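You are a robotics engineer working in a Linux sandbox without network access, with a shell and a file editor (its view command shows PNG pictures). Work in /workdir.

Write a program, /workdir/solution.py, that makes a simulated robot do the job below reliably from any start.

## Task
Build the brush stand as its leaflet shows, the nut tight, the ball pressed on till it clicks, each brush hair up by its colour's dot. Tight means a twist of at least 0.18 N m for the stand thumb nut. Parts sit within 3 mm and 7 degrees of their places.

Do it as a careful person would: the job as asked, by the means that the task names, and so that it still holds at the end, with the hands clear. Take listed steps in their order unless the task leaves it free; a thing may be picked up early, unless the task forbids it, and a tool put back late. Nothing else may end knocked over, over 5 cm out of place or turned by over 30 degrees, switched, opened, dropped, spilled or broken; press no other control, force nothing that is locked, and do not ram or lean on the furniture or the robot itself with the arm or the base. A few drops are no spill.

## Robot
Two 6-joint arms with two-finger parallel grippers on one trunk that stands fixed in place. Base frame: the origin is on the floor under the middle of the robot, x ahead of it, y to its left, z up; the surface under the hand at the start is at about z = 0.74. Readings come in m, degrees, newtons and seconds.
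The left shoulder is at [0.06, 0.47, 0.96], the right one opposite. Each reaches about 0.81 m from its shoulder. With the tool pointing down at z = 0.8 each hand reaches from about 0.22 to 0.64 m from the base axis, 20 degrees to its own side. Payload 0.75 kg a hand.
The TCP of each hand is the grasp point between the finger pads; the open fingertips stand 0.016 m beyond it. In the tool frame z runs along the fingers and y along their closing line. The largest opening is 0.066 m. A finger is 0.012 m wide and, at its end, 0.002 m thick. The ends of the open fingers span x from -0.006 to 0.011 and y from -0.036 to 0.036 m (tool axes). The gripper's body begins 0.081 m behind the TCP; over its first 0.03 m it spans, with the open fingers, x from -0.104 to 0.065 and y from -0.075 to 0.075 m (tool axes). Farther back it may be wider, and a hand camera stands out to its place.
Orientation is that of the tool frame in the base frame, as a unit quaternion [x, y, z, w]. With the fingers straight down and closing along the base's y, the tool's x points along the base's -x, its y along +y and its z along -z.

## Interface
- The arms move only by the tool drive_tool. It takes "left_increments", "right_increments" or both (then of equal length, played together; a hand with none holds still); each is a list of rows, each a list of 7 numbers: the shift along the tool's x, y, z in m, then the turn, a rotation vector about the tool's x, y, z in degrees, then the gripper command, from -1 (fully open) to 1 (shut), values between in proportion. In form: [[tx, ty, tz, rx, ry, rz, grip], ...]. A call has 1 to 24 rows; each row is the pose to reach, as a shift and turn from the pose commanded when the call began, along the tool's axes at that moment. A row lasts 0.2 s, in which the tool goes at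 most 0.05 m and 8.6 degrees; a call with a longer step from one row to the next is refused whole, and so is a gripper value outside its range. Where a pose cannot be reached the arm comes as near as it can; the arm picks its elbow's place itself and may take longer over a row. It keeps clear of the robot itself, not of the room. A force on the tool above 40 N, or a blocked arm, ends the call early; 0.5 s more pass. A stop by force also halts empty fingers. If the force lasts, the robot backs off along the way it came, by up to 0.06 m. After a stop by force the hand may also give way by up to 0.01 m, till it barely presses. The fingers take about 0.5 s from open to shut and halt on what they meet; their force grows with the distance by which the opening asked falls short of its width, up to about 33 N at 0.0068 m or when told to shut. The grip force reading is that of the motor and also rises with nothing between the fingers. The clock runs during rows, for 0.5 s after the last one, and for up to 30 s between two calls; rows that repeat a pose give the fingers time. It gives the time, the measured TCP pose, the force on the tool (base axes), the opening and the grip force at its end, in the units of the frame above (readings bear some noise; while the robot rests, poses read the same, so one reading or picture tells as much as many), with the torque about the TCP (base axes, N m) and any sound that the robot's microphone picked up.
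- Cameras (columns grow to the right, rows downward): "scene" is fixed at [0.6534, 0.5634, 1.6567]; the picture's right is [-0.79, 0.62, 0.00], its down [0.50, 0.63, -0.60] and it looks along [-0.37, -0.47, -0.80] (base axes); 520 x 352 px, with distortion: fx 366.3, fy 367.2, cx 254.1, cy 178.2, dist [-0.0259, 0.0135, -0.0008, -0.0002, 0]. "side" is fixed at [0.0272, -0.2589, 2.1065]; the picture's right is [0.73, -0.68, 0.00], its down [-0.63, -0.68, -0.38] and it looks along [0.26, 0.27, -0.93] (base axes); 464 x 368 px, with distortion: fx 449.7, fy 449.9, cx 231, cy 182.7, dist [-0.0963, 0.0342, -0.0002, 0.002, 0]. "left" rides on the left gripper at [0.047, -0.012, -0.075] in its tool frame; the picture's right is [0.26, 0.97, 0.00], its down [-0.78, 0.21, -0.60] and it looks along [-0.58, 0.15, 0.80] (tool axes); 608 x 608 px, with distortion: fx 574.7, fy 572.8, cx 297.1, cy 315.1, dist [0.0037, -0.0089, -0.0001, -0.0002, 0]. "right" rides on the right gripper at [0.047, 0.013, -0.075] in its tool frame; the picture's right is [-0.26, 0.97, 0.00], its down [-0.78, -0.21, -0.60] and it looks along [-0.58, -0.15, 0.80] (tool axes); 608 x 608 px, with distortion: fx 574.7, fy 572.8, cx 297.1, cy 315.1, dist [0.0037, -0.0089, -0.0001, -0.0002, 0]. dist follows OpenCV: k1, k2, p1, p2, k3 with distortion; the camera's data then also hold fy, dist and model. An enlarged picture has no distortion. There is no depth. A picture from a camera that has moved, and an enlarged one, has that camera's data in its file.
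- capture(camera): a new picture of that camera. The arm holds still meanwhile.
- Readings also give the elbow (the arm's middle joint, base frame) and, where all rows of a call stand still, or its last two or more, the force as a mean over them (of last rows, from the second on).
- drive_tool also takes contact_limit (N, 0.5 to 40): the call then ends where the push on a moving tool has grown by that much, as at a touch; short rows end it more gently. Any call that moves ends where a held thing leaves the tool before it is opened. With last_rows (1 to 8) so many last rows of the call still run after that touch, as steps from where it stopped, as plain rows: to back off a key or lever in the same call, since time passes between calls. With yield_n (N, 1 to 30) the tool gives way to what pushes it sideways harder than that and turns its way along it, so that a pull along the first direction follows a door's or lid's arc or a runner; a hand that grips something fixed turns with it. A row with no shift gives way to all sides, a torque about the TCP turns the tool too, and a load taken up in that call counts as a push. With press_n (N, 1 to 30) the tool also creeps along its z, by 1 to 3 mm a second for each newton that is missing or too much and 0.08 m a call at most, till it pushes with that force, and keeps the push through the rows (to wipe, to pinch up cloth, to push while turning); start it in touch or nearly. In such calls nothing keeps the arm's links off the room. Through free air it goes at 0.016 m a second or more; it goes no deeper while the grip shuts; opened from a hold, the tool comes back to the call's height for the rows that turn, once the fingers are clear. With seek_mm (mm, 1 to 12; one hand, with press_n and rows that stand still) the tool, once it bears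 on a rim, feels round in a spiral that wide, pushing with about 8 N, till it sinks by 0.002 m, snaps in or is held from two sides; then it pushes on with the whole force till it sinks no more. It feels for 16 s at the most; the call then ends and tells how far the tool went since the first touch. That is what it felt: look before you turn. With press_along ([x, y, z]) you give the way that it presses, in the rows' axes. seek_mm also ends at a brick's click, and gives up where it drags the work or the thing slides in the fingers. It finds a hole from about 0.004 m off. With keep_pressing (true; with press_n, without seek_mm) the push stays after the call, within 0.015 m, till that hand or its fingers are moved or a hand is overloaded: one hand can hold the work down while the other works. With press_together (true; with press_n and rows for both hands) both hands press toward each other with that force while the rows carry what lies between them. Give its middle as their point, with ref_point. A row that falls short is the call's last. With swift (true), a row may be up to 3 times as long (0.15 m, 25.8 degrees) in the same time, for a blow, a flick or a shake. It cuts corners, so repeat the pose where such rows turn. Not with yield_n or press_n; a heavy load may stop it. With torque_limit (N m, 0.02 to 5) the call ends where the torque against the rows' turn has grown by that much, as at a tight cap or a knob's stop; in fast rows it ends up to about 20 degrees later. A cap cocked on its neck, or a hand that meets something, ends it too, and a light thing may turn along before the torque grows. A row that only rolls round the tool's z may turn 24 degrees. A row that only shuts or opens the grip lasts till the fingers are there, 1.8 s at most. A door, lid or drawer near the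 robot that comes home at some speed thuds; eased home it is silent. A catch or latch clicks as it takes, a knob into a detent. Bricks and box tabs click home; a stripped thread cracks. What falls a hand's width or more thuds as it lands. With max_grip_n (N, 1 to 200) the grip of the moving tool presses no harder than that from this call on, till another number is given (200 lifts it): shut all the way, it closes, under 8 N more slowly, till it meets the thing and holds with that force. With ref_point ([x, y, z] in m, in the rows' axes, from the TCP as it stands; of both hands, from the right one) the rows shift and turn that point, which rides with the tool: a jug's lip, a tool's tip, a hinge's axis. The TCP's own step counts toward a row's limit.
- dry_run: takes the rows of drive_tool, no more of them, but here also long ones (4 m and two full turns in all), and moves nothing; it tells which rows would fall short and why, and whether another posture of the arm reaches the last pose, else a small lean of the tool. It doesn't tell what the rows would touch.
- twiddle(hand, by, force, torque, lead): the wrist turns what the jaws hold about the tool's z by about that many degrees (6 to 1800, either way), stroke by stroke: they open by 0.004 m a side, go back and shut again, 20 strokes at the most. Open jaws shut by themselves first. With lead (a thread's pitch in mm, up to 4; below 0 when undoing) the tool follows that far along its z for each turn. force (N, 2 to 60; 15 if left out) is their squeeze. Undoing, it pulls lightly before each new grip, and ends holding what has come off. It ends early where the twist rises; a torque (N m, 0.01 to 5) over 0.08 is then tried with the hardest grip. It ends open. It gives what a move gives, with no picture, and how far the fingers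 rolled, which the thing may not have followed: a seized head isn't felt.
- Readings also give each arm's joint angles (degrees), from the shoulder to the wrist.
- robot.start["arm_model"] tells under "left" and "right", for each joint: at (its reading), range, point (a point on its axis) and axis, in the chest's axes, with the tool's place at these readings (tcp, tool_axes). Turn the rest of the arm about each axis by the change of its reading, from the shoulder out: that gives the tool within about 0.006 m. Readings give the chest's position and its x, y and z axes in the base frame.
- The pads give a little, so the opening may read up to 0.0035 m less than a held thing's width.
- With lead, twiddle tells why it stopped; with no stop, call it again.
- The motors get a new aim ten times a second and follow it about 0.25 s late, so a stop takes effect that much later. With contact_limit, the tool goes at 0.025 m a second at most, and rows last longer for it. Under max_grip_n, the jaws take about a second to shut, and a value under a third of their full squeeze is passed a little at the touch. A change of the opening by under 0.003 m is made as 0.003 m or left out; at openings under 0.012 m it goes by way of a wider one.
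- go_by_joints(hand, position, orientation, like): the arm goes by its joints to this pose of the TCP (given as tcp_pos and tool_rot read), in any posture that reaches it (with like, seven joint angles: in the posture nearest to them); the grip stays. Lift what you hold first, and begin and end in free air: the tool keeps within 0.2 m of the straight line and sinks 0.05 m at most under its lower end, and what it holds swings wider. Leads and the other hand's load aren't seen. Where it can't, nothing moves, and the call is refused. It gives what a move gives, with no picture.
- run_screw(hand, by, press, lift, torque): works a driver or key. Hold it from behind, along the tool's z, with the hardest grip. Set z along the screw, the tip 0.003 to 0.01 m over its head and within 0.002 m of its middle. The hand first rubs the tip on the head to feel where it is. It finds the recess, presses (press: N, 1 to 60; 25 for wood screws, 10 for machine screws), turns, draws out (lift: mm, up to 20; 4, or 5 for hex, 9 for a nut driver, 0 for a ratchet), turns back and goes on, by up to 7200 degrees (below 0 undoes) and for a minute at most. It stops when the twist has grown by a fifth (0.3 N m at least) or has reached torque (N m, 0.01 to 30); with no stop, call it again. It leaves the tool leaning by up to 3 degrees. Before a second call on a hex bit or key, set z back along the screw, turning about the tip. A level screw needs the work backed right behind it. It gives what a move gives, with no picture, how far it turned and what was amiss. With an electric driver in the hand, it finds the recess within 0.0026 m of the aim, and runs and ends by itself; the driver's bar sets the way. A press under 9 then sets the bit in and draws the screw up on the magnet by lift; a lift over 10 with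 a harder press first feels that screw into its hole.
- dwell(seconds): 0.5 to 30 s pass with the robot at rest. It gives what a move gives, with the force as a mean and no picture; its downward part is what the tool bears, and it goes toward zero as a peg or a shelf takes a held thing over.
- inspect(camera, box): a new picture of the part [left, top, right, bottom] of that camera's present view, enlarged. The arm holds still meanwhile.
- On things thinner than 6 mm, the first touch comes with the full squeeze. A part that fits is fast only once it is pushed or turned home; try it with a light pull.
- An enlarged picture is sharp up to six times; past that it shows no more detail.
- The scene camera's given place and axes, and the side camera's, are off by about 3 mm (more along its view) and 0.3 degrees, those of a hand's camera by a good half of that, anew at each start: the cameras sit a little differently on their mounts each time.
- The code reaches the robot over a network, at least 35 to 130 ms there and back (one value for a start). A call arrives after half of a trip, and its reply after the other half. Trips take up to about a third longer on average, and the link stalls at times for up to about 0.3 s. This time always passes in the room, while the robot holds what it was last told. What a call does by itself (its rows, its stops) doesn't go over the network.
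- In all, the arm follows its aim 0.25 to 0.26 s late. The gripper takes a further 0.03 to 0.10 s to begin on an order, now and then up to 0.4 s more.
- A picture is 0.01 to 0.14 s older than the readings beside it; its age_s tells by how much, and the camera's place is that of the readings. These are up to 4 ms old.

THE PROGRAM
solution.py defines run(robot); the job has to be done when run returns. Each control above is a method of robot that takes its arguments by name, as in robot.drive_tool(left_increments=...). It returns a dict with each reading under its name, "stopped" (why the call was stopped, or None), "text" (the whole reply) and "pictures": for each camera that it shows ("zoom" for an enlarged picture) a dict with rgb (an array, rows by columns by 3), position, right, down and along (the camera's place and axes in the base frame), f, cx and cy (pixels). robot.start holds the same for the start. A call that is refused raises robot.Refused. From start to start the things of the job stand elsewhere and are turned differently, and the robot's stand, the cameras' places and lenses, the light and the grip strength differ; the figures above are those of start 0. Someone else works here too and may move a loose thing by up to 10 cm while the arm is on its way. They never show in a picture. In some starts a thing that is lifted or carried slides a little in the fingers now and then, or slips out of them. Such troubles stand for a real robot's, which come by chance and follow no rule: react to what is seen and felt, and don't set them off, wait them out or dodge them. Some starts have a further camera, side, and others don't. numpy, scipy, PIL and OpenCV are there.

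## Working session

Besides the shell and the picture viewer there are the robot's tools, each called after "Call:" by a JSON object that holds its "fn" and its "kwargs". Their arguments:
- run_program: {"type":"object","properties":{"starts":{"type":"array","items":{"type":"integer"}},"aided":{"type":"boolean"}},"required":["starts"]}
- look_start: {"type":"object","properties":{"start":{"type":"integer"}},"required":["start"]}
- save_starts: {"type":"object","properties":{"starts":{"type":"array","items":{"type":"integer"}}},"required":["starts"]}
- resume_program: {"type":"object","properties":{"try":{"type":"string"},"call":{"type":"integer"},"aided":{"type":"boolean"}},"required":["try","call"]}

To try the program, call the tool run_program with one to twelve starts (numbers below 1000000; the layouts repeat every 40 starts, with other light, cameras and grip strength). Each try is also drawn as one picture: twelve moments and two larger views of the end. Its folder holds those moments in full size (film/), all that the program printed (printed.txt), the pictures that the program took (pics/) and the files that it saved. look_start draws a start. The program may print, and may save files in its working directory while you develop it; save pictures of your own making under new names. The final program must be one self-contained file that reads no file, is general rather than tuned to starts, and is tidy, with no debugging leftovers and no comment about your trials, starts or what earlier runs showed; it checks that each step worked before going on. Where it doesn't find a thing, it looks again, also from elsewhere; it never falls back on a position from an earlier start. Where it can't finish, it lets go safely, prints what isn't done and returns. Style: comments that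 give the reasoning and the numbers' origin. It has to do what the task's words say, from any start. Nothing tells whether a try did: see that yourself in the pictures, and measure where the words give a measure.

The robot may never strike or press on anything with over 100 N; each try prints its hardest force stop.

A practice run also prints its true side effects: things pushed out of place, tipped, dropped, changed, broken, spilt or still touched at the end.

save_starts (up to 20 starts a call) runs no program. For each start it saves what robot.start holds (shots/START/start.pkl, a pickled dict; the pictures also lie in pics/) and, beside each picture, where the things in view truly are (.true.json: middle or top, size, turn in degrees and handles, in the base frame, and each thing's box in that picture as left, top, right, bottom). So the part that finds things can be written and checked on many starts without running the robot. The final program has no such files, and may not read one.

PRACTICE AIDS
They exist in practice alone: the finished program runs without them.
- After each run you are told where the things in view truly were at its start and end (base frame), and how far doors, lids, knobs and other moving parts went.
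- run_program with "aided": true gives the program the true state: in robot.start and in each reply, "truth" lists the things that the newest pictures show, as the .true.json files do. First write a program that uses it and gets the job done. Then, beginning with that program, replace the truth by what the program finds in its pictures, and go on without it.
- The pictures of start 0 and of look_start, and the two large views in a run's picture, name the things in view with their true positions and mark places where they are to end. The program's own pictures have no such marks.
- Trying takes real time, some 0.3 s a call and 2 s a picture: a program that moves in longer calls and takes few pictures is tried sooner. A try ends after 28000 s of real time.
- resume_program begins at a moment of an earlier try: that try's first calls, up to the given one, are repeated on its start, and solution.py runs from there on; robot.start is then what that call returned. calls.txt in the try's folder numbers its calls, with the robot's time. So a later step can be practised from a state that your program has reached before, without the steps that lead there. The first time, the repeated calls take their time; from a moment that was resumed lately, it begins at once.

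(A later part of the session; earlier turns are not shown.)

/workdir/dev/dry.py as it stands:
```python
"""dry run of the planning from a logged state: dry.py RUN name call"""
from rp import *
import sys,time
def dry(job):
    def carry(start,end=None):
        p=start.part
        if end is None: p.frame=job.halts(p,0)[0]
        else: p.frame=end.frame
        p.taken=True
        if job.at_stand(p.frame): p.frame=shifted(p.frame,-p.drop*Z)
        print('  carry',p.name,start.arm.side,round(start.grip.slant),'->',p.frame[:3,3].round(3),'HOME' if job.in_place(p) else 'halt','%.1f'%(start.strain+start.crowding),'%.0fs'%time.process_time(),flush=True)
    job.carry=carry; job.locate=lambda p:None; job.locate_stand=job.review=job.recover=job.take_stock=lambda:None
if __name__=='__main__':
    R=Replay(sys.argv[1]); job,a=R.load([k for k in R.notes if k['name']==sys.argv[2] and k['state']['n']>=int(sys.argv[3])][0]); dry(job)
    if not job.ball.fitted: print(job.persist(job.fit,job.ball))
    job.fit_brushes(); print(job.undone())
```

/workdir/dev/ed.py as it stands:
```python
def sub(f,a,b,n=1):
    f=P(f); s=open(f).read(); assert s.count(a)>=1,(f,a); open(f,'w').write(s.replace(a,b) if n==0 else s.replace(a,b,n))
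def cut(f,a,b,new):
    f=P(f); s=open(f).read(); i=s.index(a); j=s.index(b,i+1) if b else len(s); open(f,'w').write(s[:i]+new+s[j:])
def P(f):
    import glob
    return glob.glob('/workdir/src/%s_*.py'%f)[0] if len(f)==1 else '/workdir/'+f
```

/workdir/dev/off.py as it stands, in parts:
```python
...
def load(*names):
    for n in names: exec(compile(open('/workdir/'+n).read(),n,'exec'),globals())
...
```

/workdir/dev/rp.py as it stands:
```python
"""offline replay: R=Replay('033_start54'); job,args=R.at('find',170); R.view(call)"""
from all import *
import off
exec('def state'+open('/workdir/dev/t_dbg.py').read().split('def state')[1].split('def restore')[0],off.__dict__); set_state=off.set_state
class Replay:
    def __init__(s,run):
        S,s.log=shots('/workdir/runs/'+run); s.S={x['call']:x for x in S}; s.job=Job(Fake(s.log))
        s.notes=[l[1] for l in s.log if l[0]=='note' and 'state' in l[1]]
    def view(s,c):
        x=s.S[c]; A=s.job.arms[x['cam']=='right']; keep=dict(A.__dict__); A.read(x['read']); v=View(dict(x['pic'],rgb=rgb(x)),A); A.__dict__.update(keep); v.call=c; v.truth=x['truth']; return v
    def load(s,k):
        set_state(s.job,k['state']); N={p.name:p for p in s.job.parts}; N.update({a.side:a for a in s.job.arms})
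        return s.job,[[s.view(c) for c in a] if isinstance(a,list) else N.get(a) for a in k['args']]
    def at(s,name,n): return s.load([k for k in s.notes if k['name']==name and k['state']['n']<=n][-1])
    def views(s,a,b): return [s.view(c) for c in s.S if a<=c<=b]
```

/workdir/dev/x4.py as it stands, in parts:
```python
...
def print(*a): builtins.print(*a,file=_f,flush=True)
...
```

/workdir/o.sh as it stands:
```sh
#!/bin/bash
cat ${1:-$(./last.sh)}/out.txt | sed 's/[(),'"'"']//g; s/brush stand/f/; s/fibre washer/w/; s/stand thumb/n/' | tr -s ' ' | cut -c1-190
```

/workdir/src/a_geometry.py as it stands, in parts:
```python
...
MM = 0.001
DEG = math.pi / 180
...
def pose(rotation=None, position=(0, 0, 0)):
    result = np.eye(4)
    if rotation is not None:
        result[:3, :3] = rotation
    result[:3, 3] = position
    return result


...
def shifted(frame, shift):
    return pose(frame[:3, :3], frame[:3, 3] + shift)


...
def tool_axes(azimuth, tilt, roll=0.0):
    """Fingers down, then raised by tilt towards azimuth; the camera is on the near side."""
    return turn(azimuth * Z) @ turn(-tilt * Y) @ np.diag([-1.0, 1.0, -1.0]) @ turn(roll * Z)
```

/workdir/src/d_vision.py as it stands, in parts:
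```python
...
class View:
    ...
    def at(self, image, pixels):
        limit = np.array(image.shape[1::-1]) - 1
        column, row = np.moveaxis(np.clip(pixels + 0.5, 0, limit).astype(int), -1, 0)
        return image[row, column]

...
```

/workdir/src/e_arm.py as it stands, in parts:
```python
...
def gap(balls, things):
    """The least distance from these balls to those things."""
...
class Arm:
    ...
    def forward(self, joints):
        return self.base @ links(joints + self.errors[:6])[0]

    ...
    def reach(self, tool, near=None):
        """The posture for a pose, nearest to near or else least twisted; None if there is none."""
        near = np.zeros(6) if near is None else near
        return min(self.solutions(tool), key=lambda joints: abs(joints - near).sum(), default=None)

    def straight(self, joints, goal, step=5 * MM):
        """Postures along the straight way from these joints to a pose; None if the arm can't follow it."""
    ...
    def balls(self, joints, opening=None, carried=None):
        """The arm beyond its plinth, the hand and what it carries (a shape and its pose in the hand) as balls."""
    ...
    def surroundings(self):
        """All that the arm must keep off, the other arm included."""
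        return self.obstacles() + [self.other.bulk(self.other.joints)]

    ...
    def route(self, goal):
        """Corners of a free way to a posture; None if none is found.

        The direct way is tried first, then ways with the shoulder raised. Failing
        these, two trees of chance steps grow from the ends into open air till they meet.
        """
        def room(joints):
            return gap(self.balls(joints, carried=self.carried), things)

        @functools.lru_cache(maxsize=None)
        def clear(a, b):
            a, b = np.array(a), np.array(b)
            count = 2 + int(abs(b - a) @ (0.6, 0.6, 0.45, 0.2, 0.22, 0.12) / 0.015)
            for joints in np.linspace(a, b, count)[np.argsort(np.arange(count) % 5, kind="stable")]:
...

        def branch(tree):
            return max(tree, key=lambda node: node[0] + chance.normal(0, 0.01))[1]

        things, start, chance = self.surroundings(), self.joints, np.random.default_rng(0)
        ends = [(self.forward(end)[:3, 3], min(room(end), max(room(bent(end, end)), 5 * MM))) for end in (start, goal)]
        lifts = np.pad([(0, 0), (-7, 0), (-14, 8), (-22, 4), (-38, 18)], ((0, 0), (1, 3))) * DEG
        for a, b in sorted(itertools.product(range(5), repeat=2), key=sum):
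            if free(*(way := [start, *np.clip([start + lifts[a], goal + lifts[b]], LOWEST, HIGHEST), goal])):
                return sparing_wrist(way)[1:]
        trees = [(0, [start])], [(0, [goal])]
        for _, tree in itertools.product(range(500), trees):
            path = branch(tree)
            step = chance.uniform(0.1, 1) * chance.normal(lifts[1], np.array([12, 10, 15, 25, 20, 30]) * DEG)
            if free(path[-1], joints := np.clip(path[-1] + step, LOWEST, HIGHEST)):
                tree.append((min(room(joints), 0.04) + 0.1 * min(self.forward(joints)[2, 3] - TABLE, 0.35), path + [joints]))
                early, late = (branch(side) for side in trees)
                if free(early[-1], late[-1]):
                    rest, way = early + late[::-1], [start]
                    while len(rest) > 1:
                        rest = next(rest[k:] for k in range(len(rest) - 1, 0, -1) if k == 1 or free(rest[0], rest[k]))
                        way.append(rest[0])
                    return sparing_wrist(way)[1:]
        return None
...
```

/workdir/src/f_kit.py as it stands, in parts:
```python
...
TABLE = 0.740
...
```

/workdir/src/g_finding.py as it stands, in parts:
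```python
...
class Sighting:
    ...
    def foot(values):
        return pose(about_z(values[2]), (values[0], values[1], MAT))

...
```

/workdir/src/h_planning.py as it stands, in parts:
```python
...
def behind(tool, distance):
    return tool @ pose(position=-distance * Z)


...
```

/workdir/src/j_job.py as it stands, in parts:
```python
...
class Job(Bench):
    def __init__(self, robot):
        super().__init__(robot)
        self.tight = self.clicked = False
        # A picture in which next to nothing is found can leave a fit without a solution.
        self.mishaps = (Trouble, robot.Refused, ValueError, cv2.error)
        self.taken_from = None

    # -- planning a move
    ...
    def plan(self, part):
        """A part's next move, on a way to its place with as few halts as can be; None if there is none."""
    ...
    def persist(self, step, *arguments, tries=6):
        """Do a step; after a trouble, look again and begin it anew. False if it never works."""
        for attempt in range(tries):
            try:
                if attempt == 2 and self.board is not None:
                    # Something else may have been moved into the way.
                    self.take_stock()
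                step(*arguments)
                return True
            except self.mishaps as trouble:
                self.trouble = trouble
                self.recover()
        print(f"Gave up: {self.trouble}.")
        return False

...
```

Call:
{"fn": "run_program", "kwargs": {"starts": [161,165,145,146,147,148,149,150], "aided": true}}

```text
start 161: the program ran to its end; ended at 1046 s after 592 calls; force stops 0; side effects: none; picture: runs/049_start161/film.png
truly, at the start (base frame, m): brush stand foot middle [0.467, -0.047, 0.825], turned -90.0 degrees; drip dish middle [0.362, 0.128, 0.76], turned -90.0 degrees; short sleeve middle [0.427, -0.163, 0.759], turned -91.0 degrees; socket disc middle [0.359, 0.29, 0.763], turned -170.0 degrees; long sleeve middle [0.593, 0.123, 0.769], turned -153.0 degrees; guide disc middle [0.533, 0.24, 0.761], turned 171.0 degrees; fibre washer middle [0.327, -0.002, 0.761], turned -90.0 degrees; red-handled brush middle [0.469, -0.274, 0.847], turned -90.0 degrees; orange-handled brush middle [0.379, -0.332, 0.847], turned -90.0 degrees; yellow-handled brush middle [0.467, -0.386, 0.847], turned -90.0 degrees; green-handled brush middle [0.379, -0.22, 0.847], turned -90.0 degrees; blue-handled brush middle [0.379, -0.384, 0.847], turned -90.0 degrees; purple-handled brush middle [0.469, -0.22, 0.847], turned -90.0 degrees; black-handled brush middle [0.379, -0.276, 0.847], turned -90.0 degrees; white-handled brush middle [0.467, -0.33, 0.847], turned -90.0 degrees; stand thumb nut middle [0.327, -0.067, 0.759], turned -90.0 degrees
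truly, at the end (base frame, m): brush stand foot middle [0.467, -0.047, 0.825], turned -90.0 degrees; drip dish middle [0.467, -0.047, 0.774], turned 180.0 degrees; short sleeve middle [0.468, -0.047, 0.789], turned -80.0 degrees; socket disc middle [0.467, -0.047, 0.807], turned 91.0 degrees; long sleeve middle [0.467, -0.048, 0.836], turned 168.0 degrees; guide disc middle [0.467, -0.047, 0.862], turned 90.0 degrees; fibre washer middle [0.467, -0.048, 0.872], turned -50.0 degrees; red-handled brush middle [0.469, -0.274, 0.847], turned -90.0 degrees; orange-handled brush middle [0.379, -0.332, 0.847], turned -90.0 degrees; yellow-handled brush middle [0.467, -0.386, 0.847], turned -90.0 degrees; green-handled brush middle [0.379, -0.22, 0.847], turned -90.0 degrees; blue-handled brush middle [0.379, -0.384, 0.847], turned -90.0 degrees; purple-handled brush middle [0.469, -0.22, 0.847], turned -90.0 degrees; black-handled brush middle [0.379, -0.276, 0.847], turned -90.0 degrees; white-handled brush middle [0.467, -0.33, 0.847], turned -90.0 degrees; stand thumb nut middle [0.376, -0.068, 0.759], turned 176.0 degrees
EXCEPTION

start 165: the program ran to its end; ended at 2596 s after 1487 calls; force stops 0; side effects: none; picture: runs/049_start165/film.png
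truly, at the start (base frame, m): brush stand foot middle [0.516, 0.065, 0.825], turned -89.0 degrees; drip dish middle [0.407, 0.238, 0.76], turned -89.0 degrees; short sleeve middle [0.623, -0.146, 0.759], turned 137.0 degrees; socket disc middle [0.338, 0.368, 0.763], turned 11.0 degrees; long sleeve middle [0.636, 0.217, 0.769], turned 34.0 degrees; guide disc middle [0.569, 0.391, 0.761], turned 82.0 degrees; fibre washer middle [0.375, 0.108, 0.761], turned -89.0 degrees; red-handled brush middle [0.522, -0.164, 0.847], turned -89.0 degrees; orange-handled brush middle [0.433, -0.222, 0.847], turned -89.0 degrees; yellow-handled brush middle [0.522, -0.274, 0.847], turned -89.0 degrees; green-handled brush middle [0.431, -0.109, 0.847], turned -89.0 degrees; blue-handled brush middle [0.434, -0.273, 0.847], turned -89.0 degrees; purple-handled brush middle [0.521, -0.108, 0.847], turned -89.0 degrees; black-handled brush middle [0.432, -0.165, 0.847], turned -89.0 degrees; white-handled brush middle [0.521, -0.218, 0.847], turned -89.0 degrees; stand thumb nut middle [0.376, 0.043, 0.759], turned -89.0 degrees
truly, at the end (base frame, m): brush stand foot middle [0.514, 0.066, 0.825], turned -90.0 degrees; drip dish middle [0.514, 0.066, 0.774], turned -91.0 degrees; short sleeve middle [0.514, 0.066, 0.789], turned 77.0 degrees; socket disc middle [0.514, 0.066, 0.807], turned -92.0 degrees; long sleeve middle [0.514, 0.066, 0.835], turned 12.0 degrees; guide disc middle [0.514, 0.066, 0.861], turned -2.0 degrees; fibre washer middle [0.514, 0.066, 0.872], turned -151.0 degrees; red-handled brush middle [0.55, 0.047, 0.894], turned -36.0 degrees; orange-handled brush middle [0.528, 0.028, 0.894], turned -39.0 degrees; yellow-handled brush middle [0.495, 0.029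, 0.894], turned 21.0 degrees; green-handled brush middle [0.476, 0.052, 0.894], turned -149.0 degrees; blue-handled brush middle [0.477, 0.082, 0.894], turned 10.0 degrees; purple-handled brush middle [0.499, 0.103, 0.894], turned -50.0 degrees; black-handled brush middle [0.529, 0.102, 0.894], turned -21.0 degrees; white-handled brush middle [0.552, 0.079, 0.894], turned -36.0 degrees; stand thumb nut middle [0.514, 0.066, 0.88], turned -146.0 degrees
0 undone

start 145: the program ran to its end; ended at 980 s after 549 calls; force stops 0; side effects: none; picture: runs/049_start145/film.png
truly, at the start (base frame, m): brush stand foot middle [0.565, 0.06, 0.825], turned -90.0 degrees; drip dish middle [0.46, 0.235, 0.76], turned -90.0 degrees; short sleeve middle [0.556, 0.396, 0.759], turned -153.0 degrees; socket disc middle [0.451, 0.441, 0.763], turned 101.0 degrees; long sleeve middle [0.582, -0.06, 0.769], turned 31.0 degrees; guide disc middle [0.667, 0.259, 0.761], turned -123.0 degrees; fibre washer middle [0.425, 0.105, 0.761], turned -90.0 degrees; red-handled brush middle [0.567, -0.168, 0.847], turned -90.0 degrees; orange-handled brush middle [0.477, -0.225, 0.847], turned -90.0 degrees; yellow-handled brush middle [0.564, -0.279, 0.847], turned -90.0 degrees; green-handled brush middle [0.477, -0.113, 0.847], turned -90.0 degrees; blue-handled brush middle [0.477, -0.277, 0.847], turned -90.0 degrees; purple-handled brush middle [0.567, -0.113, 0.847], turned -90.0 degrees; black-handled brush middle [0.477, -0.169, 0.847], turned -90.0 degrees; white-handled brush middle [0.565, -0.223, 0.847], turned -90.0 degrees; stand thumb nut middle [0.425, 0.04, 0.759], turned -90.0 degrees
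truly, at the end (base frame, m): brush stand foot middle [0.565, 0.06, 0.825], turned -90.0 degrees; drip dish middle [0.565, 0.06, 0.774], turned -90.0 degrees; short sleeve middle [0.565, 0.059, 0.789], turned 127.0 degrees; socket disc middle [0.565, 0.06, 0.807], turned 0.0 degrees; long sleeve middle [0.565, 0.059, 0.836], turned 30.0 degrees; guide disc middle [0.565, 0.06, 0.862], turned -180.0 degrees; fibre washer middle [0.565, 0.059, 0.872], turned -131.0 degrees; red-handled brush middle [0.567, -0.168, 0.847], turned -90.0 degrees; orange-handled brush middle [0.477, -0.225, 0.847], turned -90.0 degrees; yellow-handled brush middle [0.565, -0.279, 0.847], turned -90.0 degrees; green-handled brush middle [0.477, -0.113, 0.847], turned -90.0 degrees; blue-handled brush middle [0.477, -0.277, 0.847], turned -90.0 degrees; purple-handled brush middle [0.567, -0.113, 0.847], turned -90.0 degrees; black-handled brush middle [0.477, -0.169, 0.847], turned -90.0 degrees; white-handled brush middle [0.565, -0.223, 0.847], turned -90.0 degrees; stand thumb nut middle [0.497, -0.005, 0.759], turned 146.0 degrees
EXCEPTION

start 146: the program ran to its end; ended at 1098 s after 537 calls; force stops 0; side effects: none; picture: runs/049_start146/film.png
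truly, at the start (base frame, m): brush stand foot middle [0.517, -0.023, 0.825], turned -92.0 degrees; drip dish middle [0.416, 0.155, 0.76], turned -92.0 degrees; short sleeve middle [0.623, -0.102, 0.759], turned 170.0 degrees; socket disc middle [0.384, 0.319, 0.763], turned 100.0 degrees; long sleeve middle [0.57, 0.08, 0.769], turned 84.0 degrees; guide disc middle [0.619, 0.203, 0.761], turned 99.0 degrees; fibre washer middle [0.378, 0.026, 0.761], turned -92.0 degrees; red-handled brush middle [0.513, -0.25, 0.847], turned -92.0 degrees; orange-handled brush middle [0.421, -0.305, 0.847], turned -92.0 degrees; yellow-handled brush middle [0.508, -0.362, 0.847], turned -92.0 degrees; green-handled brush middle [0.424, -0.193, 0.847], turned -92.0 degrees; blue-handled brush middle [0.42, -0.357, 0.847], turned -92.0 degrees; purple-handled brush middle [0.514, -0.196, 0.847], turned -92.0 degrees; black-handled brush middle [0.422, -0.249, 0.847], turned -92.0 degrees; white-handled brush middle [0.509, -0.305, 0.847], turned -92.0 degrees; stand thumb nut middle [0.395, -0.025, 0.759], turned -180.0 degrees
truly, at the end (base frame, m): brush stand foot middle [0.517, -0.023, 0.825], turned -92.0 degrees; drip dish middle [0.517, -0.023, 0.774], turned -2.0 degrees; short sleeve middle [0.518, -0.023, 0.789], turned 179.0 degrees; socket disc middle [0.516, -0.022, 0.807], turned 178.0 degrees; long sleeve middle [0.517, -0.023, 0.836], turned 63.0 degrees; guide disc middle [0.517, -0.023, 0.862], turned 88.0 degrees; fibre washer middle [0.516, -0.022, 0.872], turned -69.0 degrees; red-handled brush middle [0.513, -0.25, 0.847], turned -92.0 degrees; orange-handled brush middle [0.421, -0.305, 0.847], turned -92.0 degrees; yellow-handled brush middle [0.507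, -0.361, 0.847], turned -92.0 degrees; green-handled brush middle [0.424, -0.193, 0.847], turned -92.0 degrees; blue-handled brush middle [0.42, -0.357, 0.847], turned -92.0 degrees; purple-handled brush middle [0.514, -0.196, 0.847], turned -92.0 degrees; black-handled brush middle [0.422, -0.249, 0.847], turned -92.0 degrees; white-handled brush middle [0.509, -0.305, 0.847], turned -92.0 degrees; stand thumb nut middle [0.424, 0.105, 0.759], turned -45.0 degrees
Gave up: no free way for the right arm.
EXCEPTION

start 147: the program ran to its end; ended at 2803 s after 1565 calls; force stops 0; side effects: none; picture: runs/049_start147/film.png
truly, at the start (base frame, m): brush stand foot middle [0.41, 0.104, 0.825], turned -89.0 degrees; drip dish middle [0.303, 0.278, 0.76], turned -89.0 degrees; short sleeve middle [0.499, -0.047, 0.759], turned 148.0 degrees; socket disc middle [0.304, 0.485, 0.763], turned 99.0 degrees; long sleeve middle [0.555, 0.054, 0.757], turned -54.0 degrees; guide disc middle [0.444, 0.399, 0.761], turned 92.0 degrees; fibre washer middle [0.27, 0.147, 0.761], turned -89.0 degrees; red-handled brush middle [0.416, -0.122, 0.847], turned -89.0 degrees; orange-handled brush middle [0.327, -0.182, 0.847], turned -89.0 degrees; yellow-handled brush middle [0.416, -0.235, 0.847], turned -89.0 degrees; green-handled brush middle [0.325, -0.07, 0.847], turned -89.0 degrees; blue-handled brush middle [0.328, -0.234, 0.847], turned -89.0 degrees; purple-handled brush middle [0.415, -0.069, 0.847], turned -89.0 degrees; black-handled brush middle [0.326, -0.126, 0.847], turned -89.0 degrees; white-handled brush middle [0.415, -0.179, 0.847], turned -89.0 degrees; stand thumb nut middle [0.29, 0.082, 0.759], turned 151.0 degrees
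truly, at the end (base frame, m): brush stand foot middle [0.409, 0.104, 0.825], turned -89.0 degrees; drip dish middle [0.409, 0.104, 0.774], turned -90.0 degrees; short sleeve middle [0.409, 0.104, 0.789], turned 108.0 degrees; socket disc middle [0.409, 0.104, 0.807], turned 0.0 degrees; long sleeve middle [0.41, 0.104, 0.835], turned -65.0 degrees; guide disc middle [0.409, 0.104, 0.861], turned 91.0 degrees; fibre washer middle [0.41, 0.104, 0.871], turned 12.0 degrees; red-handled brush middle [0.446, 0.09, 0.893], turned 60.0 degrees; orange-handled brush middle [0.426, 0.069, 0.894], turned 42.0 degrees; yellow-handled brush middle [0.395, 0.065, 0.894], turned -146.0 degrees; green-handled brush middle [0.372, 0.089, 0.894], turned -74.0 degrees; blue-handled brush middle [0.371, 0.118, 0.894], turned -20.0 degrees; purple-handled brush middle [0.394, 0.141, 0.893], turned -29.0 degrees; black-handled brush middle [0.424, 0.142, 0.893], turned -78.0 degrees; white-handled brush middle [0.447, 0.12, 0.893], turned -180.0 degrees; stand thumb nut middle [0.409, 0.104, 0.88], turned 12.0 degrees
0 undone

start 148: the program ran to its end; ended at 1603 s after 904 calls; force stops 0; side effects: stand nut is still touched; picture: runs/049_start148/film.png
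truly, at the start (base frame, m): brush stand foot middle [0.519, 0.149, 0.825], turned -91.0 degrees; drip dish middle [0.418, 0.326, 0.76], turned -91.0 degrees; short sleeve middle [0.598, -0.033, 0.759], turned 129.0 degrees; socket disc middle [0.38, 0.496, 0.763], turned 60.0 degrees; long sleeve middle [0.289, 0.387, 0.751], turned -92.0 degrees; guide disc middle [0.581, 0.437, 0.761], turned 34.0 degrees; fibre washer middle [0.38, 0.197, 0.761], turned -91.0 degrees; red-handled brush middle [0.516, -0.078, 0.847], turned -91.0 degrees; orange-handled brush middle [0.424, -0.134, 0.847], turned -91.0 degrees; yellow-handled brush middle [0.511, -0.19, 0.847], turned -91.0 degrees; green-handled brush middle [0.427, -0.022, 0.847], turned -91.0 degrees; blue-handled brush middle [0.423, -0.186, 0.847], turned -91.0 degrees; purple-handled brush middle [0.517, -0.024, 0.847], turned -91.0 degrees; black-handled brush middle [0.425, -0.078, 0.847], turned -91.0 degrees; white-handled brush middle [0.512, -0.134, 0.847], turned -91.0 degrees; stand thumb nut middle [0.378, 0.132, 0.759], turned -91.0 degrees
truly, at the end (base frame, m): brush stand foot middle [0.519, 0.149, 0.825], turned -91.0 degrees; drip dish middle [0.519, 0.148, 0.774], turned -91.0 degrees; short sleeve middle [0.519, 0.148, 0.789], turned 150.0 degrees; socket disc middle [0.519, 0.149, 0.807], turned -91.0 degrees; long sleeve middle [0.52, 0.149, 0.836], turned 110.0 degrees; guide disc middle [0.519, 0.149, 0.862], turned -1.0 degrees; fibre washer middle [0.518, 0.148, 0.872], turned -112.0 degrees; red-handled brush middle [0.514, -0.078, 0.847], turned -91.0 degrees; orange-handled brush middle [0.425, -0.134, 0.847], turned -91.0 degrees; yellow-handled brush middle [0.511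, -0.19, 0.847], turned -91.0 degrees; green-handled brush middle [0.427, -0.022, 0.847], turned -91.0 degrees; blue-handled brush middle [0.423, -0.186, 0.847], turned -91.0 degrees; purple-handled brush middle [0.517, -0.024, 0.847], turned -91.0 degrees; black-handled brush middle [0.426, -0.078, 0.847], turned -91.0 degrees; white-handled brush middle [0.512, -0.134, 0.847], turned -91.0 degrees; stand thumb nut middle [0.102, 0.048, 0.147], turned 172.0 degrees
Gave up: the thumb nut is not to be seen.
12 undone

start 149: the program ran to its end; ended at 983 s after 552 calls; force stops 0; side effects: none; picture: runs/049_start149/film.png
truly, at the start (base frame, m): brush stand foot middle [0.472, 0.113, 0.825], turned -89.0 degrees; drip dish middle [0.365, 0.287, 0.76], turned -89.0 degrees; short sleeve middle [0.49, -0.014, 0.759], turned -77.0 degrees; socket disc middle [0.306, 0.448, 0.763], turned -81.0 degrees; long sleeve middle [0.409, 0.459, 0.769], turned -129.0 degrees; guide disc middle [0.507, 0.381, 0.761], turned 23.0 degrees; fibre washer middle [0.332, 0.156, 0.761], turned -89.0 degrees; red-handled brush middle [0.477, -0.116, 0.847], turned -89.0 degrees; orange-handled brush middle [0.388, -0.173, 0.847], turned -89.0 degrees; yellow-handled brush middle [0.477, -0.226, 0.847], turned -89.0 degrees; green-handled brush middle [0.386, -0.061, 0.847], turned -89.0 degrees; blue-handled brush middle [0.388, -0.225, 0.847], turned -89.0 degrees; purple-handled brush middle [0.476, -0.06, 0.847], turned -89.0 degrees; black-handled brush middle [0.387, -0.117, 0.847], turned -89.0 degrees; white-handled brush middle [0.476, -0.17, 0.847], turned -89.0 degrees; stand thumb nut middle [0.347, 0.07, 0.759], turned 53.0 degrees
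truly, at the end (base frame, m): brush stand foot middle [0.472, 0.113, 0.825], turned -89.0 degrees; drip dish middle [0.472, 0.113, 0.774], turned -179.0 degrees; short sleeve middle [0.472, 0.112, 0.789], turned -26.0 degrees; socket disc middle [0.472, 0.113, 0.807], turned -180.0 degrees; long sleeve middle [0.473, 0.113, 0.836], turned 121.0 degrees; guide disc middle [0.473, 0.113, 0.862], turned 1.0 degrees; fibre washer middle [0.472, 0.113, 0.873], turned -116.0 degrees; red-handled brush middle [0.477, -0.116, 0.847], turned -89.0 degrees; orange-handled brush middle [0.388, -0.173, 0.847], turned -89.0 degrees; yellow-handled brush middle [0.476, -0.226, 0.847], turned -89.0 degrees; green-handled brush middle [0.386, -0.061, 0.847], turned -89.0 degrees; blue-handled brush middle [0.388, -0.225, 0.847], turned -89.0 degrees; purple-handled brush middle [0.476, -0.06, 0.847], turned -89.0 degrees; black-handled brush middle [0.387, -0.117, 0.847], turned -89.0 degrees; white-handled brush middle [0.476, -0.17, 0.847], turned -89.0 degrees; stand thumb nut middle [0.477, 0.143, 0.865], turned -79.0 degrees
EXCEPTION

start 150: the program ran to its end; ended at 1073 s after 595 calls; force stops 0; side effects: none; picture: runs/049_start150/film.png
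truly, at the start (base frame, m): brush stand foot middle [0.461, 0.108, 0.825], turned -92.0 degrees; drip dish middle [0.361, 0.286, 0.76], turned -92.0 degrees; short sleeve middle [0.265, 0.308, 0.747], turned -122.0 degrees; socket disc middle [0.337, 0.506, 0.763], turned 115.0 degrees; long sleeve middle [0.607, 0.165, 0.757], turned -88.0 degrees; guide disc middle [0.495, 0.44, 0.761], turned -152.0 degrees; fibre washer middle [0.323, 0.157, 0.761], turned -92.0 degrees; red-handled brush middle [0.456, -0.119, 0.847], turned -92.0 degrees; orange-handled brush middle [0.365, -0.174, 0.847], turned -92.0 degrees; yellow-handled brush middle [0.451, -0.231, 0.847], turned -92.0 degrees; green-handled brush middle [0.368, -0.062, 0.847], turned -92.0 degrees; blue-handled brush middle [0.363, -0.226, 0.847], turned -92.0 degrees; purple-handled brush middle [0.458, -0.065, 0.847], turned -92.0 degrees; black-handled brush middle [0.366, -0.118, 0.847], turned -92.0 degrees; white-handled brush middle [0.453, -0.175, 0.847], turned -92.0 degrees; stand thumb nut middle [0.336, 0.069, 0.759], turned -74.0 degrees
truly, at the end (base frame, m): brush stand foot middle [0.461, 0.108, 0.825], turned -92.0 degrees; drip dish middle [0.461, 0.108, 0.774], turned -91.0 degrees; short sleeve middle [0.462, 0.107, 0.789], turned -31.0 degrees; socket disc middle [0.461, 0.108, 0.807], turned -3.0 degrees; long sleeve middle [0.462, 0.107, 0.836], turned -101.0 degrees; guide disc middle [0.461, 0.108, 0.862], turned 178.0 degrees; fibre washer middle [0.462, 0.108, 0.872], turned -114.0 degrees; red-handled brush middle [0.456, -0.121, 0.847], turned -92.0 degrees; orange-handled brush middle [0.365, -0.174, 0.847], turned -92.0 degrees; yellow-handled brush middle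 [0.451, -0.231, 0.847], turned -92.0 degrees; green-handled brush middle [0.368, -0.062, 0.847], turned -92.0 degrees; blue-handled brush middle [0.363, -0.226, 0.847], turned -92.0 degrees; purple-handled brush middle [0.458, -0.065, 0.847], turned -92.0 degrees; black-handled brush middle [0.366, -0.118, 0.847], turned -92.0 degrees; white-handled brush middle [0.453, -0.175, 0.847], turned -92.0 degrees; stand thumb nut middle [0.431, 0.019, 0.759], turned -63.0 degrees
EXCEPTION
```

```bash
cd /workdir; for d in runs/049_*; do echo == $d; grep -A7 EXCEPTION $d/out.txt | tail -5 | cut -c1-200; tail -3 $d/out.txt | cut -c1-200; done | head -70
```

```text
== runs/049_start145
  File "solution.py", line 2722, in new
    if after: after(s,r,*a,**k,cpu=time.process_time()-t,n=Log.n-n,before=before)
              ~~~~~^^^^^^^^^^^^^^^^^^^^^^^^^^^^^^^^^^^^^^^^^^^^^^^^^^^^^^^^^^^^^^
  File "solution.py", line 2737, in _p
    a,b=r; say('PLAN',part.name,a.arm.side,'slant',a.grip.slant,'shallow'*a.grip.shallow,'floor %.0f'%(a.grip.floor*1e3)*(a.grip.floor!=part.floor),'strain %.1f %.1f crowd %.1f %.1f'%(a.strain,b.strai
                                                                                         ~~~~~~~~~~~~~~~~~~~~~~~~~~~~~~~^^~~~~~~~~~~~~~~~~~~~~~~~~~
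TypeError: can't multiply sequence by non-int of type 'numpy.bool'

== runs/049_start146
  File "solution.py", line 2722, in new
    if after: after(s,r,*a,**k,cpu=time.process_time()-t,n=Log.n-n,before=before)
              ~~~~~^^^^^^^^^^^^^^^^^^^^^^^^^^^^^^^^^^^^^^^^^^^^^^^^^^^^^^^^^^^^^^
  File "solution.py", line 2737, in _p
    a,b=r; say('PLAN',part.name,a.arm.side,'slant',a.grip.slant,'shallow'*a.grip.shallow,'floor %.0f'%(a.grip.floor*1e3)*(a.grip.floor!=part.floor),'strain %.1f %.1f crowd %.1f %.1f'%(a.strain,b.strai
                                                                                         ~~~~~~~~~~~~~~~~~~~~~~~~~~~~~~~^^~~~~~~~~~~~~~~~~~~~~~~~~~
TypeError: can't multiply sequence by non-int of type 'numpy.bool'

== runs/049_start147
[1557] holes ['err [0.0, 0.0, 0.5] lean 0 yaw -0.4/T0,0', 'err [0.0, 0.0, 1.0] lean 0 yaw 0.6/T0,1'] 0.3
[1564] DONE review
[1565] UNDONE []
== runs/049_start148
[902] TROUBLE in locate : the thumb nut is not to be seen [0.25, 0.67, 0.55]
[904] DONE recover
[904] UNDONE ['the thumb nut is not in its place', 'the ball is not in its place', 'the white brush is not in its place', 'the black brush is not in its place', 'the purple brush is not in its place',
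== runs/049_start149
  File "solution.py", line 2722, in new
    if after: after(s,r,*a,**k,cpu=time.process_time()-t,n=Log.n-n,before=before)
              ~~~~~^^^^^^^^^^^^^^^^^^^^^^^^^^^^^^^^^^^^^^^^^^^^^^^^^^^^^^^^^^^^^^
  File "solution.py", line 2737, in _p
    a,b=r; say('PLAN',part.name,a.arm.side,'slant',a.grip.slant,'shallow'*a.grip.shallow,'floor %.0f'%(a.grip.floor*1e3)*(a.grip.floor!=part.floor),'strain %.1f %.1f crowd %.1f %.1f'%(a.strain,b.strai
                                                                                         ~~~~~~~~~~~~~~~~~~~~~~~~~~~~~~~^^~~~~~~~~~~~~~~~~~~~~~~~~~
TypeError: can't multiply sequence by non-int of type 'numpy.bool'

== runs/049_start150
  File "solution.py", line 2722, in new
    if after: after(s,r,*a,**k,cpu=time.process_time()-t,n=Log.n-n,before=before)
              ~~~~~^^^^^^^^^^^^^^^^^^^^^^^^^^^^^^^^^^^^^^^^^^^^^^^^^^^^^^^^^^^^^^
  File "solution.py", line 2737, in _p
    a,b=r; say('PLAN',part.name,a.arm.side,'slant',a.grip.slant,'shallow'*a.grip.shallow,'floor %.0f'%(a.grip.floor*1e3)*(a.grip.floor!=part.floor),'strain %.1f %.1f crowd %.1f %.1f'%(a.strain,b.strai
                                                                                         ~~~~~~~~~~~~~~~~~~~~~~~~~~~~~~~^^~~~~~~~~~~~~~~~~~~~~~~~~~
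TypeError: can't multiply sequence by non-int of type 'numpy.bool'

== runs/049_start161
  File "solution.py", line 2722, in new
    if after: after(s,r,*a,**k,cpu=time.process_time()-t,n=Log.n-n,before=before)
              ~~~~~^^^^^^^^^^^^^^^^^^^^^^^^^^^^^^^^^^^^^^^^^^^^^^^^^^^^^^^^^^^^^^
  File "solution.py", line 2737, in _p
    a,b=r; say('PLAN',part.name,a.arm.side,'slant',a.grip.slant,'shallow'*a.grip.shallow,'floor %.0f'%(a.grip.floor*1e3)*(a.grip.floor!=part.floor),'strain %.1f %.1f crowd %.1f %.1f'%(a.strain,b.strai
                                                                                         ~~~~~~~~~~~~~~~~~~~~~~~~~~~~~~~^^~~~~~~~~~~~~~~~~~~~~~~~~~
TypeError: can't multiply sequence by non-int of type 'numpy.bool'

== runs/049_start165
[1479] holes ['err [0.0, 0.0, 0.5] lean 0 yaw -1.3/T0,-2', 'err [0.0, 0.0, 1.0] lean 0 yaw -1.5/T0,-2'] 0.7
[1486] DONE review
[1487] UNDONE []
```

```bash
cd /workdir && cat bad.sh; for d in runs/049_*; do echo == $d; grep -E "DROP|TROUBLE|confirm.*(False|T[1-9])|HALT|NO PLAN|LAST|lower False|missing \[['a-z]" $d/out.txt | grep -v "on purpose" | grep -v "brush True" | tr -s ' ' | tr -d "'," | cut -c1-130; done
```

```text
#!/bin/bash
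for d in "$@"; do echo "== $d"; ./o.sh $d | grep -E "TROUBLE|NO PLAN|EXCEP|REFUSED|missing \[[a-z]|False|HALT" | cut -c1-120 | uniq -f1; done
== runs/049_start145
[0] DROPS {drip dish: 1 socket disc: 0 guide disc: 0 thumb nut: 2}
[77] PLAN long sleeve right slant -30 strain 1.2 0.3 crowd 2.9 0.0 HALT [ 0.491 -0.044] lean 0 cpu 3
[77] PLAN LAST RESORT ball right askew 0.03 strain 0.8 crowd 3.0 cpu 28
[87] NO PLAN ball cpu 38
[107] DROPPED drip dish row 3 of 16 [0.52 0.16 0.9 ]
[120] confirm drip dish False 0.13 err [55.6 -62.8 8.9] lean 179 yaw -4.6/T00 cpu 2
[291] PLAN long sleeve right slant 30 shallow strain 1.1 0.2 crowd 2.9 0.0 HALT [ 0.491 -0.044] lean 0 cpu 5
[451] DROPPED thumb nut row 5 of 16 [0.51 0.06 0.95]
[465] confirm thumb nut False 0.17 err [32.8 13.2 24.0] lean 2/T0 cpu 3
[494] DROPPED thumb nut row 4 of 16 [0.51 0.04 0.92]
[549] confirm thumb nut True 0.83 err [-0.1 -0.3 -0.1] lean 180/T180 cpu 4
 ab=r; say(PLANpart.namea.arm.sideslanta.grip.slantshallow*a.grip.shallowfloor %.0f%(a.grip.floor*1e3)*(a.grip.floor!=part.floor)s
== runs/049_start146
[0] DROPS {drip dish: 0 socket disc: 1 guide disc: 0 thumb nut: 2}
[76] NO PLAN ball cpu 47
[85] PLAN LAST RESORT ball right askew -0.04 strain 0.3 crowd 2.9 cpu 31
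[86] TROUBLE in travel : no free way for the right arm []
[88] PLAN LAST RESORT ball right askew -0.04 strain 2.3 crowd 2.9 cpu 31
[96] PLAN LAST RESORT ball right askew -0.04 strain 2.3 crowd 2.9 cpu 32
[97] TROUBLE in travel : no free way for the right arm []
[231] DROPPED socket disc row 4 of 25 [0.43 0.21 0.84]
[245] confirm socket disc False 0.27 err [26.6 -69.8 30.2] lean 1 yaw 31.2/T01 cpu 2
[441] DROPPED thumb nut row 6 of 15 [ 0.49 -0.02 0.96]
[453] confirm thumb nut False 0.19 err [64.6 -61.1 84.4] lean 139/T0 cpu 3
[485] DROPPED thumb nut row 8 of 15 [ 0.52 -0.03 1.01]
[537] confirm thumb nut True 0.85 err [0.2 -0.4 0.5] lean 180/T180 cpu 3
 ab=r; say(PLANpart.namea.arm.sideslanta.grip.slantshallow*a.grip.shallowfloor %.0f%(a.grip.floor*1e3)*(a.grip.floor!=part.floor)s
== runs/049_start147
[0] DROPS {drip dish: 1 socket disc: 0 guide disc: 0 thumb nut: 2}
[104] DROPPED drip dish row 8 of 16 [0.39 0.12 1.02]
[119] confirm drip dish False 0.23 err [-11.3 -31.2 -0.5] lean 178 yaw 7.4/T0-2 cpu 3
[245] TROUBLE in measure : the socket disc is not where it should be [0.13 0.12]
[258] confirm socket disc False 0.14 err [-19.3 74.1 16.0] lean 178 yaw -44.9/T05 cpu 2
[400] lower False 18 calls 2.5 [ 0.7 -2.4]
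[482] DROPPED thumb nut row 5 of 13 [0.4 0.09 0.97]
[495] confirm thumb nut False 0.26 err [32.5 86.1 105.5] lean 8/T0 cpu 3
[527] DROPPED thumb nut row 3 of 13 [0.4 0.05 0.94]
[1045] NO PLAN ball cpu 49
[1045] PLAN LAST RESORT ball right askew 0.92 strain 0.1 crowd 2.6 cpu 29
[1045] PLAN LAST RESORT ball right askew -0.95 strain 0.3 crowd 2.7 cpu 32
[1045] PLAN LAST RESORT ball right askew -0.93 strain 0.3 crowd 2.9 cpu 31
[1045] PLAN LAST RESORT ball right askew -0.93 strain 0.3 crowd 2.9 cpu 32
[1045] NO PLAN ball cpu 48
[1090] PLAN LAST RESORT ball right askew -0.93 strain 0.3 crowd 2.8 cpu 32
[1102] TROUBLE in travel : no free way for the right arm []
[1105] TROUBLE in travel : no free way for the right arm []
[1134] PLAN ball left slant 110 strain 0.1 0.4 crowd 0.0 0.0 HALT [0.295 0.2 ] lean 76 cpu 27
[1164] PLAN ball left slant 50 shallow strain 0.1 0.3 crowd 2.1 0.0 HALT [ 0.357 -0.004] lean 0 cpu 11
[1432] NO PLAN orange brush cpu 0
== runs/049_start148
[0] DROPS {drip dish: 1 socket disc: 1 guide disc: 1 thumb nut: 2}
[99] DROPPED drip dish row 6 of 17 [0.49 0.21 0.95]
[114] confirm drip dish False 0.33 err [27.3 -58.1 18.0] lean 180 yaw -39.9/T8-2 cpu 2
[135] confirm drip dish True 0.78 err [0.2 0.0 0.1] lean 8 yaw -1.2/T8-2 cpu 3
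[189] PLAN LAST RESORT short sleeve left askew 0.13 strain 4.7 crowd 3.8 cpu 17
[215] lower False 7 calls 1.6 [-151.4 -72.4]
[290] DROPPED socket disc row 6 of 30 [0.46 0.4 0.85]
[305] confirm socket disc False 0.28 err [26.7 -35.7 27.1] lean 14 yaw -32.8/T034 cpu 2
[382] confirm long sleeve True 0.93 err [1.0 1.6 0.9] lean 90/T90 cpu 3
[435] DROPPED guide disc row 3 of 17 [0.59 0.31 0.89]
[448] confirm guide disc False 0.27 err [-17.6 -78.3 22.9] lean 1 yaw -0.6/T028 cpu 2
[556] DROPPED thumb nut row 7 of 15 [0.49 0.17 1.02]
[569] confirm thumb nut False 0.32 err [385.9 129.0 703.9] lean 41/T0 cpu 3
[579] FIND cpu 3 missing [thumb nut] [(thumb nut None)]
[617] FIND cpu 9 missing [thumb nut] []
[624] confirm thumb nut False 0.31 err [383.8 45.7 616.9] lean 45/T0 cpu 3
[624] TROUBLE in locate : the thumb nut is not to be seen [0.34 0.32 0.31]
[664] FIND cpu 10 missing [thumb nut] []
[674] FIND cpu 3 missing [thumb nut] [(thumb nut None)]
[680] confirm thumb nut False 0.29 err [390.2 49.6 637.0] lean 139/T0 cpu 3
[718] FIND cpu 9 missing [thumb nut] []
[718] TROUBLE in locate : the thumb nut is not to be seen [0.55 0.5 0.66]
[730] FIND cpu 2 missing [thumb nut] [(thumb nut None)]
[768] FIND cpu 9 missing [thumb nut] []
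[774] confirm thumb nut False 0.43 err [390.9 42.0 612.2] lean 175/T0 cpu 3
[785] confirm thumb nut False 0.54 err [395.2 50.6 608.7] lean 86/T0 cpu 3
[785] TROUBLE in locate : the thumb nut is not to be seen [0.46 0.32 0.54]
[797] FIND cpu 2 missing [thumb nut] [(thumb nut None)]
[803] confirm thumb nut False 0.48 err [413.2 35.8 598.7] lean 42/T0 cpu 3
[814] confirm thumb nut False 0.39 err [387.4 41.6 608.7] lean 33/T0 cpu 3
[852] FIND cpu 8 missing [thumb nut] []
[852] TROUBLE in locate : the thumb nut is not to be seen [0.56 0.68 0.48]
[864] FIND cpu 2 missing [thumb nut] [(thumb nut None)]
[902] FIND cpu 9 missing [thumb nut] []
[902] TROUBLE in locate : the thumb nut is not to be seen [0.25 0.67 0.55]
== runs/049_start149
[0] DROPS {drip dish: 0 socket disc: 1 guide disc: 1 thumb nut: 2}
[77] PLAN ball right slant 20 strain 0.3 0.1 crowd 0.0 0.0 HALT [0.333 0.006] lean 0 cpu 9
[201] DROPPED socket disc row 8 of 22 [0.45 0.25 0.9 ]
[215] confirm socket disc False 0.19 err [32.2 -65.1 27.5] lean 179 yaw 15.6/T0-29 cpu 2
[333] DROPPED guide disc row 5 of 17 [0.53 0.23 0.92]
[346] confirm guide disc False 0.17 err [-9.0 -67.4 25.0] lean 178 yaw -30.7/T016 cpu 2
[442] DROPPED thumb nut row 8 of 14 [0.48 0.11 0.99]
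[455] confirm thumb nut False 0.16 err [37.7 26.4 32.6] lean 42/T4 cpu 3
[462] confirm thumb nut False 0.24 err [34.7 22.8 23.3] lean 90/T4 cpu 3
[479] confirm thumb nut True 0.82 err [-0.6 0.2 0.2] lean 4/T4 cpu 3
[490] DROPPED thumb nut row 6 of 6 [0.48 0.11 0.94]
[552] confirm thumb nut True 0.88 err [0.1 0.2 -0.0] lean 177/T177 cpu 3
 ab=r; say(PLANpart.namea.arm.sideslanta.grip.slantshallow*a.grip.shallowfloor %.0f%(a.grip.floor*1e3)*(a.grip.floor!=part.floor)s
== runs/049_start150
[0] DROPS {drip dish: 1 socket disc: 0 guide disc: 1 thumb nut: 2}
[77] PLAN LAST RESORT ball left askew 0.26 strain 0.5 crowd 2.7 cpu 14
[86] PLAN LAST RESORT ball left askew 0.21 strain 0.4 crowd 2.6 cpu 14
[137] DROPPED drip dish row 5 of 16 [0.44 0.17 0.94]
[152] confirm drip dish False 0.15 err [28.3 -60.6 27.4] lean 178 yaw -9.5/T0-1 cpu 2
[258] lower False 12 calls 74.1 [ 0.7 -1.3]
[389] DROPPED guide disc row 8 of 18 [0.5 0.17 0.96]
[402] confirm guide disc False 0.20 err [-23.6 -56.7 23.9] lean 178 yaw -44.6/T99 cpu 2
[419] confirm guide disc True 0.59 err [2.4 -1.3 -0.7] lean 9 yaw 8.3/T99 cpu 3
[430] TROUBLE in travel : stopped in row 4 (left hand): the held thing left the tool; the commanded pose is now the measured one [
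[481] confirm guide disc True 0.63 err [3.3 -1.6 -0.2] lean 8 yaw 18.1/T819 cpu 3
[565] DROPPED thumb nut row 6 of 14 [0.45 0.09 0.98]
[578] confirm thumb nut False 0.28 err [30.5 89.3 106.6] lean 7/T0 cpu 3
 ab=r; say(PLANpart.namea.arm.sideslanta.grip.slantshallow*a.grip.shallowfloor %.0f%(a.grip.floor*1e3)*(a.grip.floor!=part.floor)s
== runs/049_start161
[0] DROPS {drip dish: 1 socket disc: 1 guide disc: 1 thumb nut: 2}
[100] DROPPED drip dish row 3 of 7 [0.41 0.14 0.91]
[238] DROPPED socket disc row 7 of 23 [0.43 0.12 0.88]
[251] confirm socket disc False 0.13 err [23.1 -71.2 24.9] lean 179 yaw 44.5/T0-21 cpu 2
[366] DROPPED guide disc row 5 of 21 [0.52 0.11 0.89]
[379] confirm guide disc False 0.23 err [-21.5 -60.3 28.9] lean 178 yaw 16.7/T0-27 cpu 2
[425] lower False 13 calls 4.6 [ 0.7 -0.8]
[498] DROPPED thumb nut row 7 of 15 [ 0.44 -0.07 1.02]
[511] confirm thumb nut False 0.20 err [116.6 11.5 93.6] lean 38/T0 cpu 3
[539] DROPPED thumb nut row 6 of 15 [ 0.43 -0.06 0.99]
[592] confirm thumb nut True 0.80 err [0.3 -0.7 0.2] lean 180/T180 cpu 3
 ab=r; say(PLANpart.namea.arm.sideslanta.grip.slantshallow*a.grip.shallowfloor %.0f%(a.grip.floor*1e3)*(a.grip.floor!=part.floor)s
== runs/049_start165
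[0] DROPS {}
[77] NO PLAN ball cpu 9
[86] NO PLAN ball cpu 12
[315] lower False 11 calls 9.7 [ 0.6 -0.5]
[829] NO PLAN ball cpu 9
[829] PLAN ball right slant 160 strain 5.5 0.4 crowd 1.3 0.9 HALT [0.363 0.145] lean 104 cpu 3
[829] PLAN LAST RESORT ball right askew 0.22 strain 3.2 crowd 6.5 cpu 6
[829] NO PLAN ball cpu 7
[829] PLAN LAST RESORT ball right askew 0.24 strain 3.8 crowd 5.5 cpu 6
[829] NO PLAN ball cpu 8
[829] PLAN LAST RESORT ball right askew 0.23 strain 3.7 crowd 5.6 cpu 6
[931] PLAN LAST RESORT ball right askew 0.16 strain 3.2 crowd 5.1 cpu 7
[965] PLAN ball left slant 60 strain 0.3 0.0 crowd 0.0 0.0 HALT [0.366 0.005] lean 0 cpu 2
[1092] NO PLAN white brush cpu 0
[1092] PLAN purple brush right slant 30 strain 0.2 0.2 crowd 0.2 0.0 HALT [ 0.431 -0.216] lean 0 cpu 5
[1123] lower False 11 calls 4.3 [ -61.8 -322.1]
[1176] PLAN white brush right slant 30 strain 0.2 0.2 crowd 0.0 0.0 HALT [ 0.431 -0.216] lean 0 cpu 3
```

```bash
cd /workdir && sed -i "s/\*(a.grip.floor!=part.floor)/*bool(a.grip.floor!=part.floor)/" dev/t_dbg.py && cat > /tmp/a.py <<'E'
from dry import *
def prof(job,arm,j):
    things=arm.surroundings(); t=arm.forward(j)
    for name,f in (('back',lambda d:behind(t,d)),('up',lambda d:shifted(t,d*Z))):
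        out=[]
        for d in range(0,160,15):
            q=arm.reach(f(d*MM),j)
            if q is None: out.append('x'); continue
            b=arm.balls(q,carried=arm.carried); g,n=min((gap(b,[x]),x.name) for x in things); out.append('%.0f%s'%(g*1e3,n[:3]))
        print('   ',name,*out)
for run,c in (('049_start146',85),('049_start146',96)):
    R=Replay(run); job,a=R.at('approach',c); m=job.plan(job.ball); s=m[0]; arm=s.arm; arm.opening=s.opening+.01
    print(run,c,job.ball.middle-job.foot.frame[:3,3],(s.joints/DEG).round()); prof(job,arm,s.behind); t=time.time(); print(arm.route(s.behind) is not None,time.time()-t,flush=True)
for run,c in (('049_start147',1102),('048_start140',136),('048_start143',151)):
    R=Replay(run); k=[k for k in R.notes if k['state']['n']<=c][-1]; job,a=R.load(dict(k,args=[])); arm=job.arms[1]
    print(run,c,k['name'],arm.load and arm.load.name,(arm.joints/DEG).round()); prof(job,arm,arm.joints)
E
timeout 550 ./py /tmp/a.py
```

```text
049_start146 85 [-0.0551 -0.1825  0.01  ] [  32.   42.   84.    5.   58. -159.]
    back 3gre 4pur 4red 3red 5red 8red 12red 17red 22red 28red 34red
    up 3gre 3pur 3pur 5pur 8pur 13red 19red 24gre 27gre 31gre 34gre
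False 14.647600650787354
049_start146 96 [-0.055  -0.1825  0.01  ] [  32.   41.   84.    5.   57. -158.]
    back 2gre 3pur 4pur 4red 6red 9red 13red 18red 23red 30red 35red
    up 2gre 2pur 2pur 4pur 8pur 14red 19red 25gre 28gre 31gre 35gre
False 17.01845622062683
049_start147 1102 recover ball [  50.   42.   76.   10.   69. -136.]
    back 1pur 2pur 4pur 5pur 7pur 9red 9red 12red 17pur 21pur 25pur
    up 1pur 1pur 2pur 1pur 2pur 4pur 13pur 23bla 28bla 34bla 39bla
048_start140 136 recover ball [ 55.  62.  51. -57.  60.  99.]
    back 14foo 12gre 7gre 5gre 6gre 10gre 17gre 26gre 38gre 51gre 64gre
    up 14foo 14foo 16foo 16foo 19foo 21gre 24gre 28gre 33gre 40pur 43pur
048_start143 151 recover short sleeve [ 46.  62.  46. -40.  56.  79.]
    back 16pur 12gre 5gre 1gre 2gre 2gre 8gre 17gre 29gre 41gre 60gre
    up 16pur 17pur 18pur 18pur 19pur 22gre 26gre 31gre 39gre 44pur 47pur
```

```bash
cd /workdir && cat src/z_run.py; cat > /tmp/e.py <<'E'
from ed import *
sub('e','''        The direct way is tried first, then ways with the shoulder raised. Failing
        these, two trees of chance steps grow from the ends into open air till they meet.
''','''        The direct way is tried first, then ways with the shoulder raised. Failing these, two trees
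        grow from the ends into open air till they meet: straight up and back, then by chance steps.
''')
sub('e','''        def branch(tree):''','''        def node(path):
            return min(room(path[-1]), 0.04) + 0.1 * min(self.forward(path[-1])[2, 3] - TABLE, 0.35), path

        def trunks(end):
            yield 0, [end]
            for direction in (Z, -self.forward(end)[:3, 2]):
                path = [end]
                for _ in range(10):
                    step = self.straight(path[-1], shifted(self.forward(path[-1]), 14 * MM * direction), 15 * MM)
                    if not step or room(step[-1]) < min(room(end) - MM, 8 * MM):
                        break
                    yield node(path := path + step)

        def branch(tree):''')
sub('e',"return max(tree, key=lambda node: node[0] + chance.normal(0, 0.01))[1]","return max(tree, key=lambda item: item[0] + chance.normal(0, 0.01))[1]")
sub('e',"trees = [(0, [start])], [(0, [goal])]","trees = list(trunks(start)), list(trunks(goal))")
sub('e',"tree.append((min(room(joints), 0.04) + 0.1 * min(self.forward(joints)[2, 3] - TABLE, 0.35), path + [joints]))","tree.append(node(path + [joints]))")
sub('j','''        print(f"Gave up: {self.trouble}.")
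''','')
sub('j',"        self.taken_from = None\n","        self.taken_from = self.trouble = None\n")
E
./py /tmp/e.py; cat > /tmp/a.py <<'E'
from dry import *
for run,c in (('049_start146',85),):
    R=Replay(run); job,a=R.at('approach',c); m=job.plan(job.ball); s=m[0]; arm=s.arm; arm.opening=s.opening+.01
    t=time.time(); r=arm.route(s.behind); print(r and len(r),time.time()-t,flush=True)
for run,c in (('049_start147',1102),('048_start140',136),('048_start143',151)):
    R=Replay(run); k=[k for k in R.notes if k['state']['n']<=c][-1]; job,a=R.load(dict(k,args=[])); arm=job.arms[1]
    t=time.time(); r=arm.route(arm.reach(pose(tool_axes(0, 0), arm.shoulder + (0.2, 0, 0.12)))); print(r and [round(1e3*gap(arm.balls(j,carried=arm.carried),arm.surroundings())) for j in r],time.time()-t,flush=True)
E
timeout 550 ./py /tmp/a.py
```

```text
def run(robot):
    job = Job(robot)
    job.build()
    print("Not done: " + "; ".join(job.undone()) + "." if job.undone() else "The brush stand is built.")
11 0.9577422142028809
[1, 2, 1, 1, 3, 8, 21, 213] 0.6369335651397705
[14, 16, 16, 18, 21, 188, 212] 0.6855342388153076
[17, 17, 18, 18, 21, 175, 209] 0.6632857322692871
```

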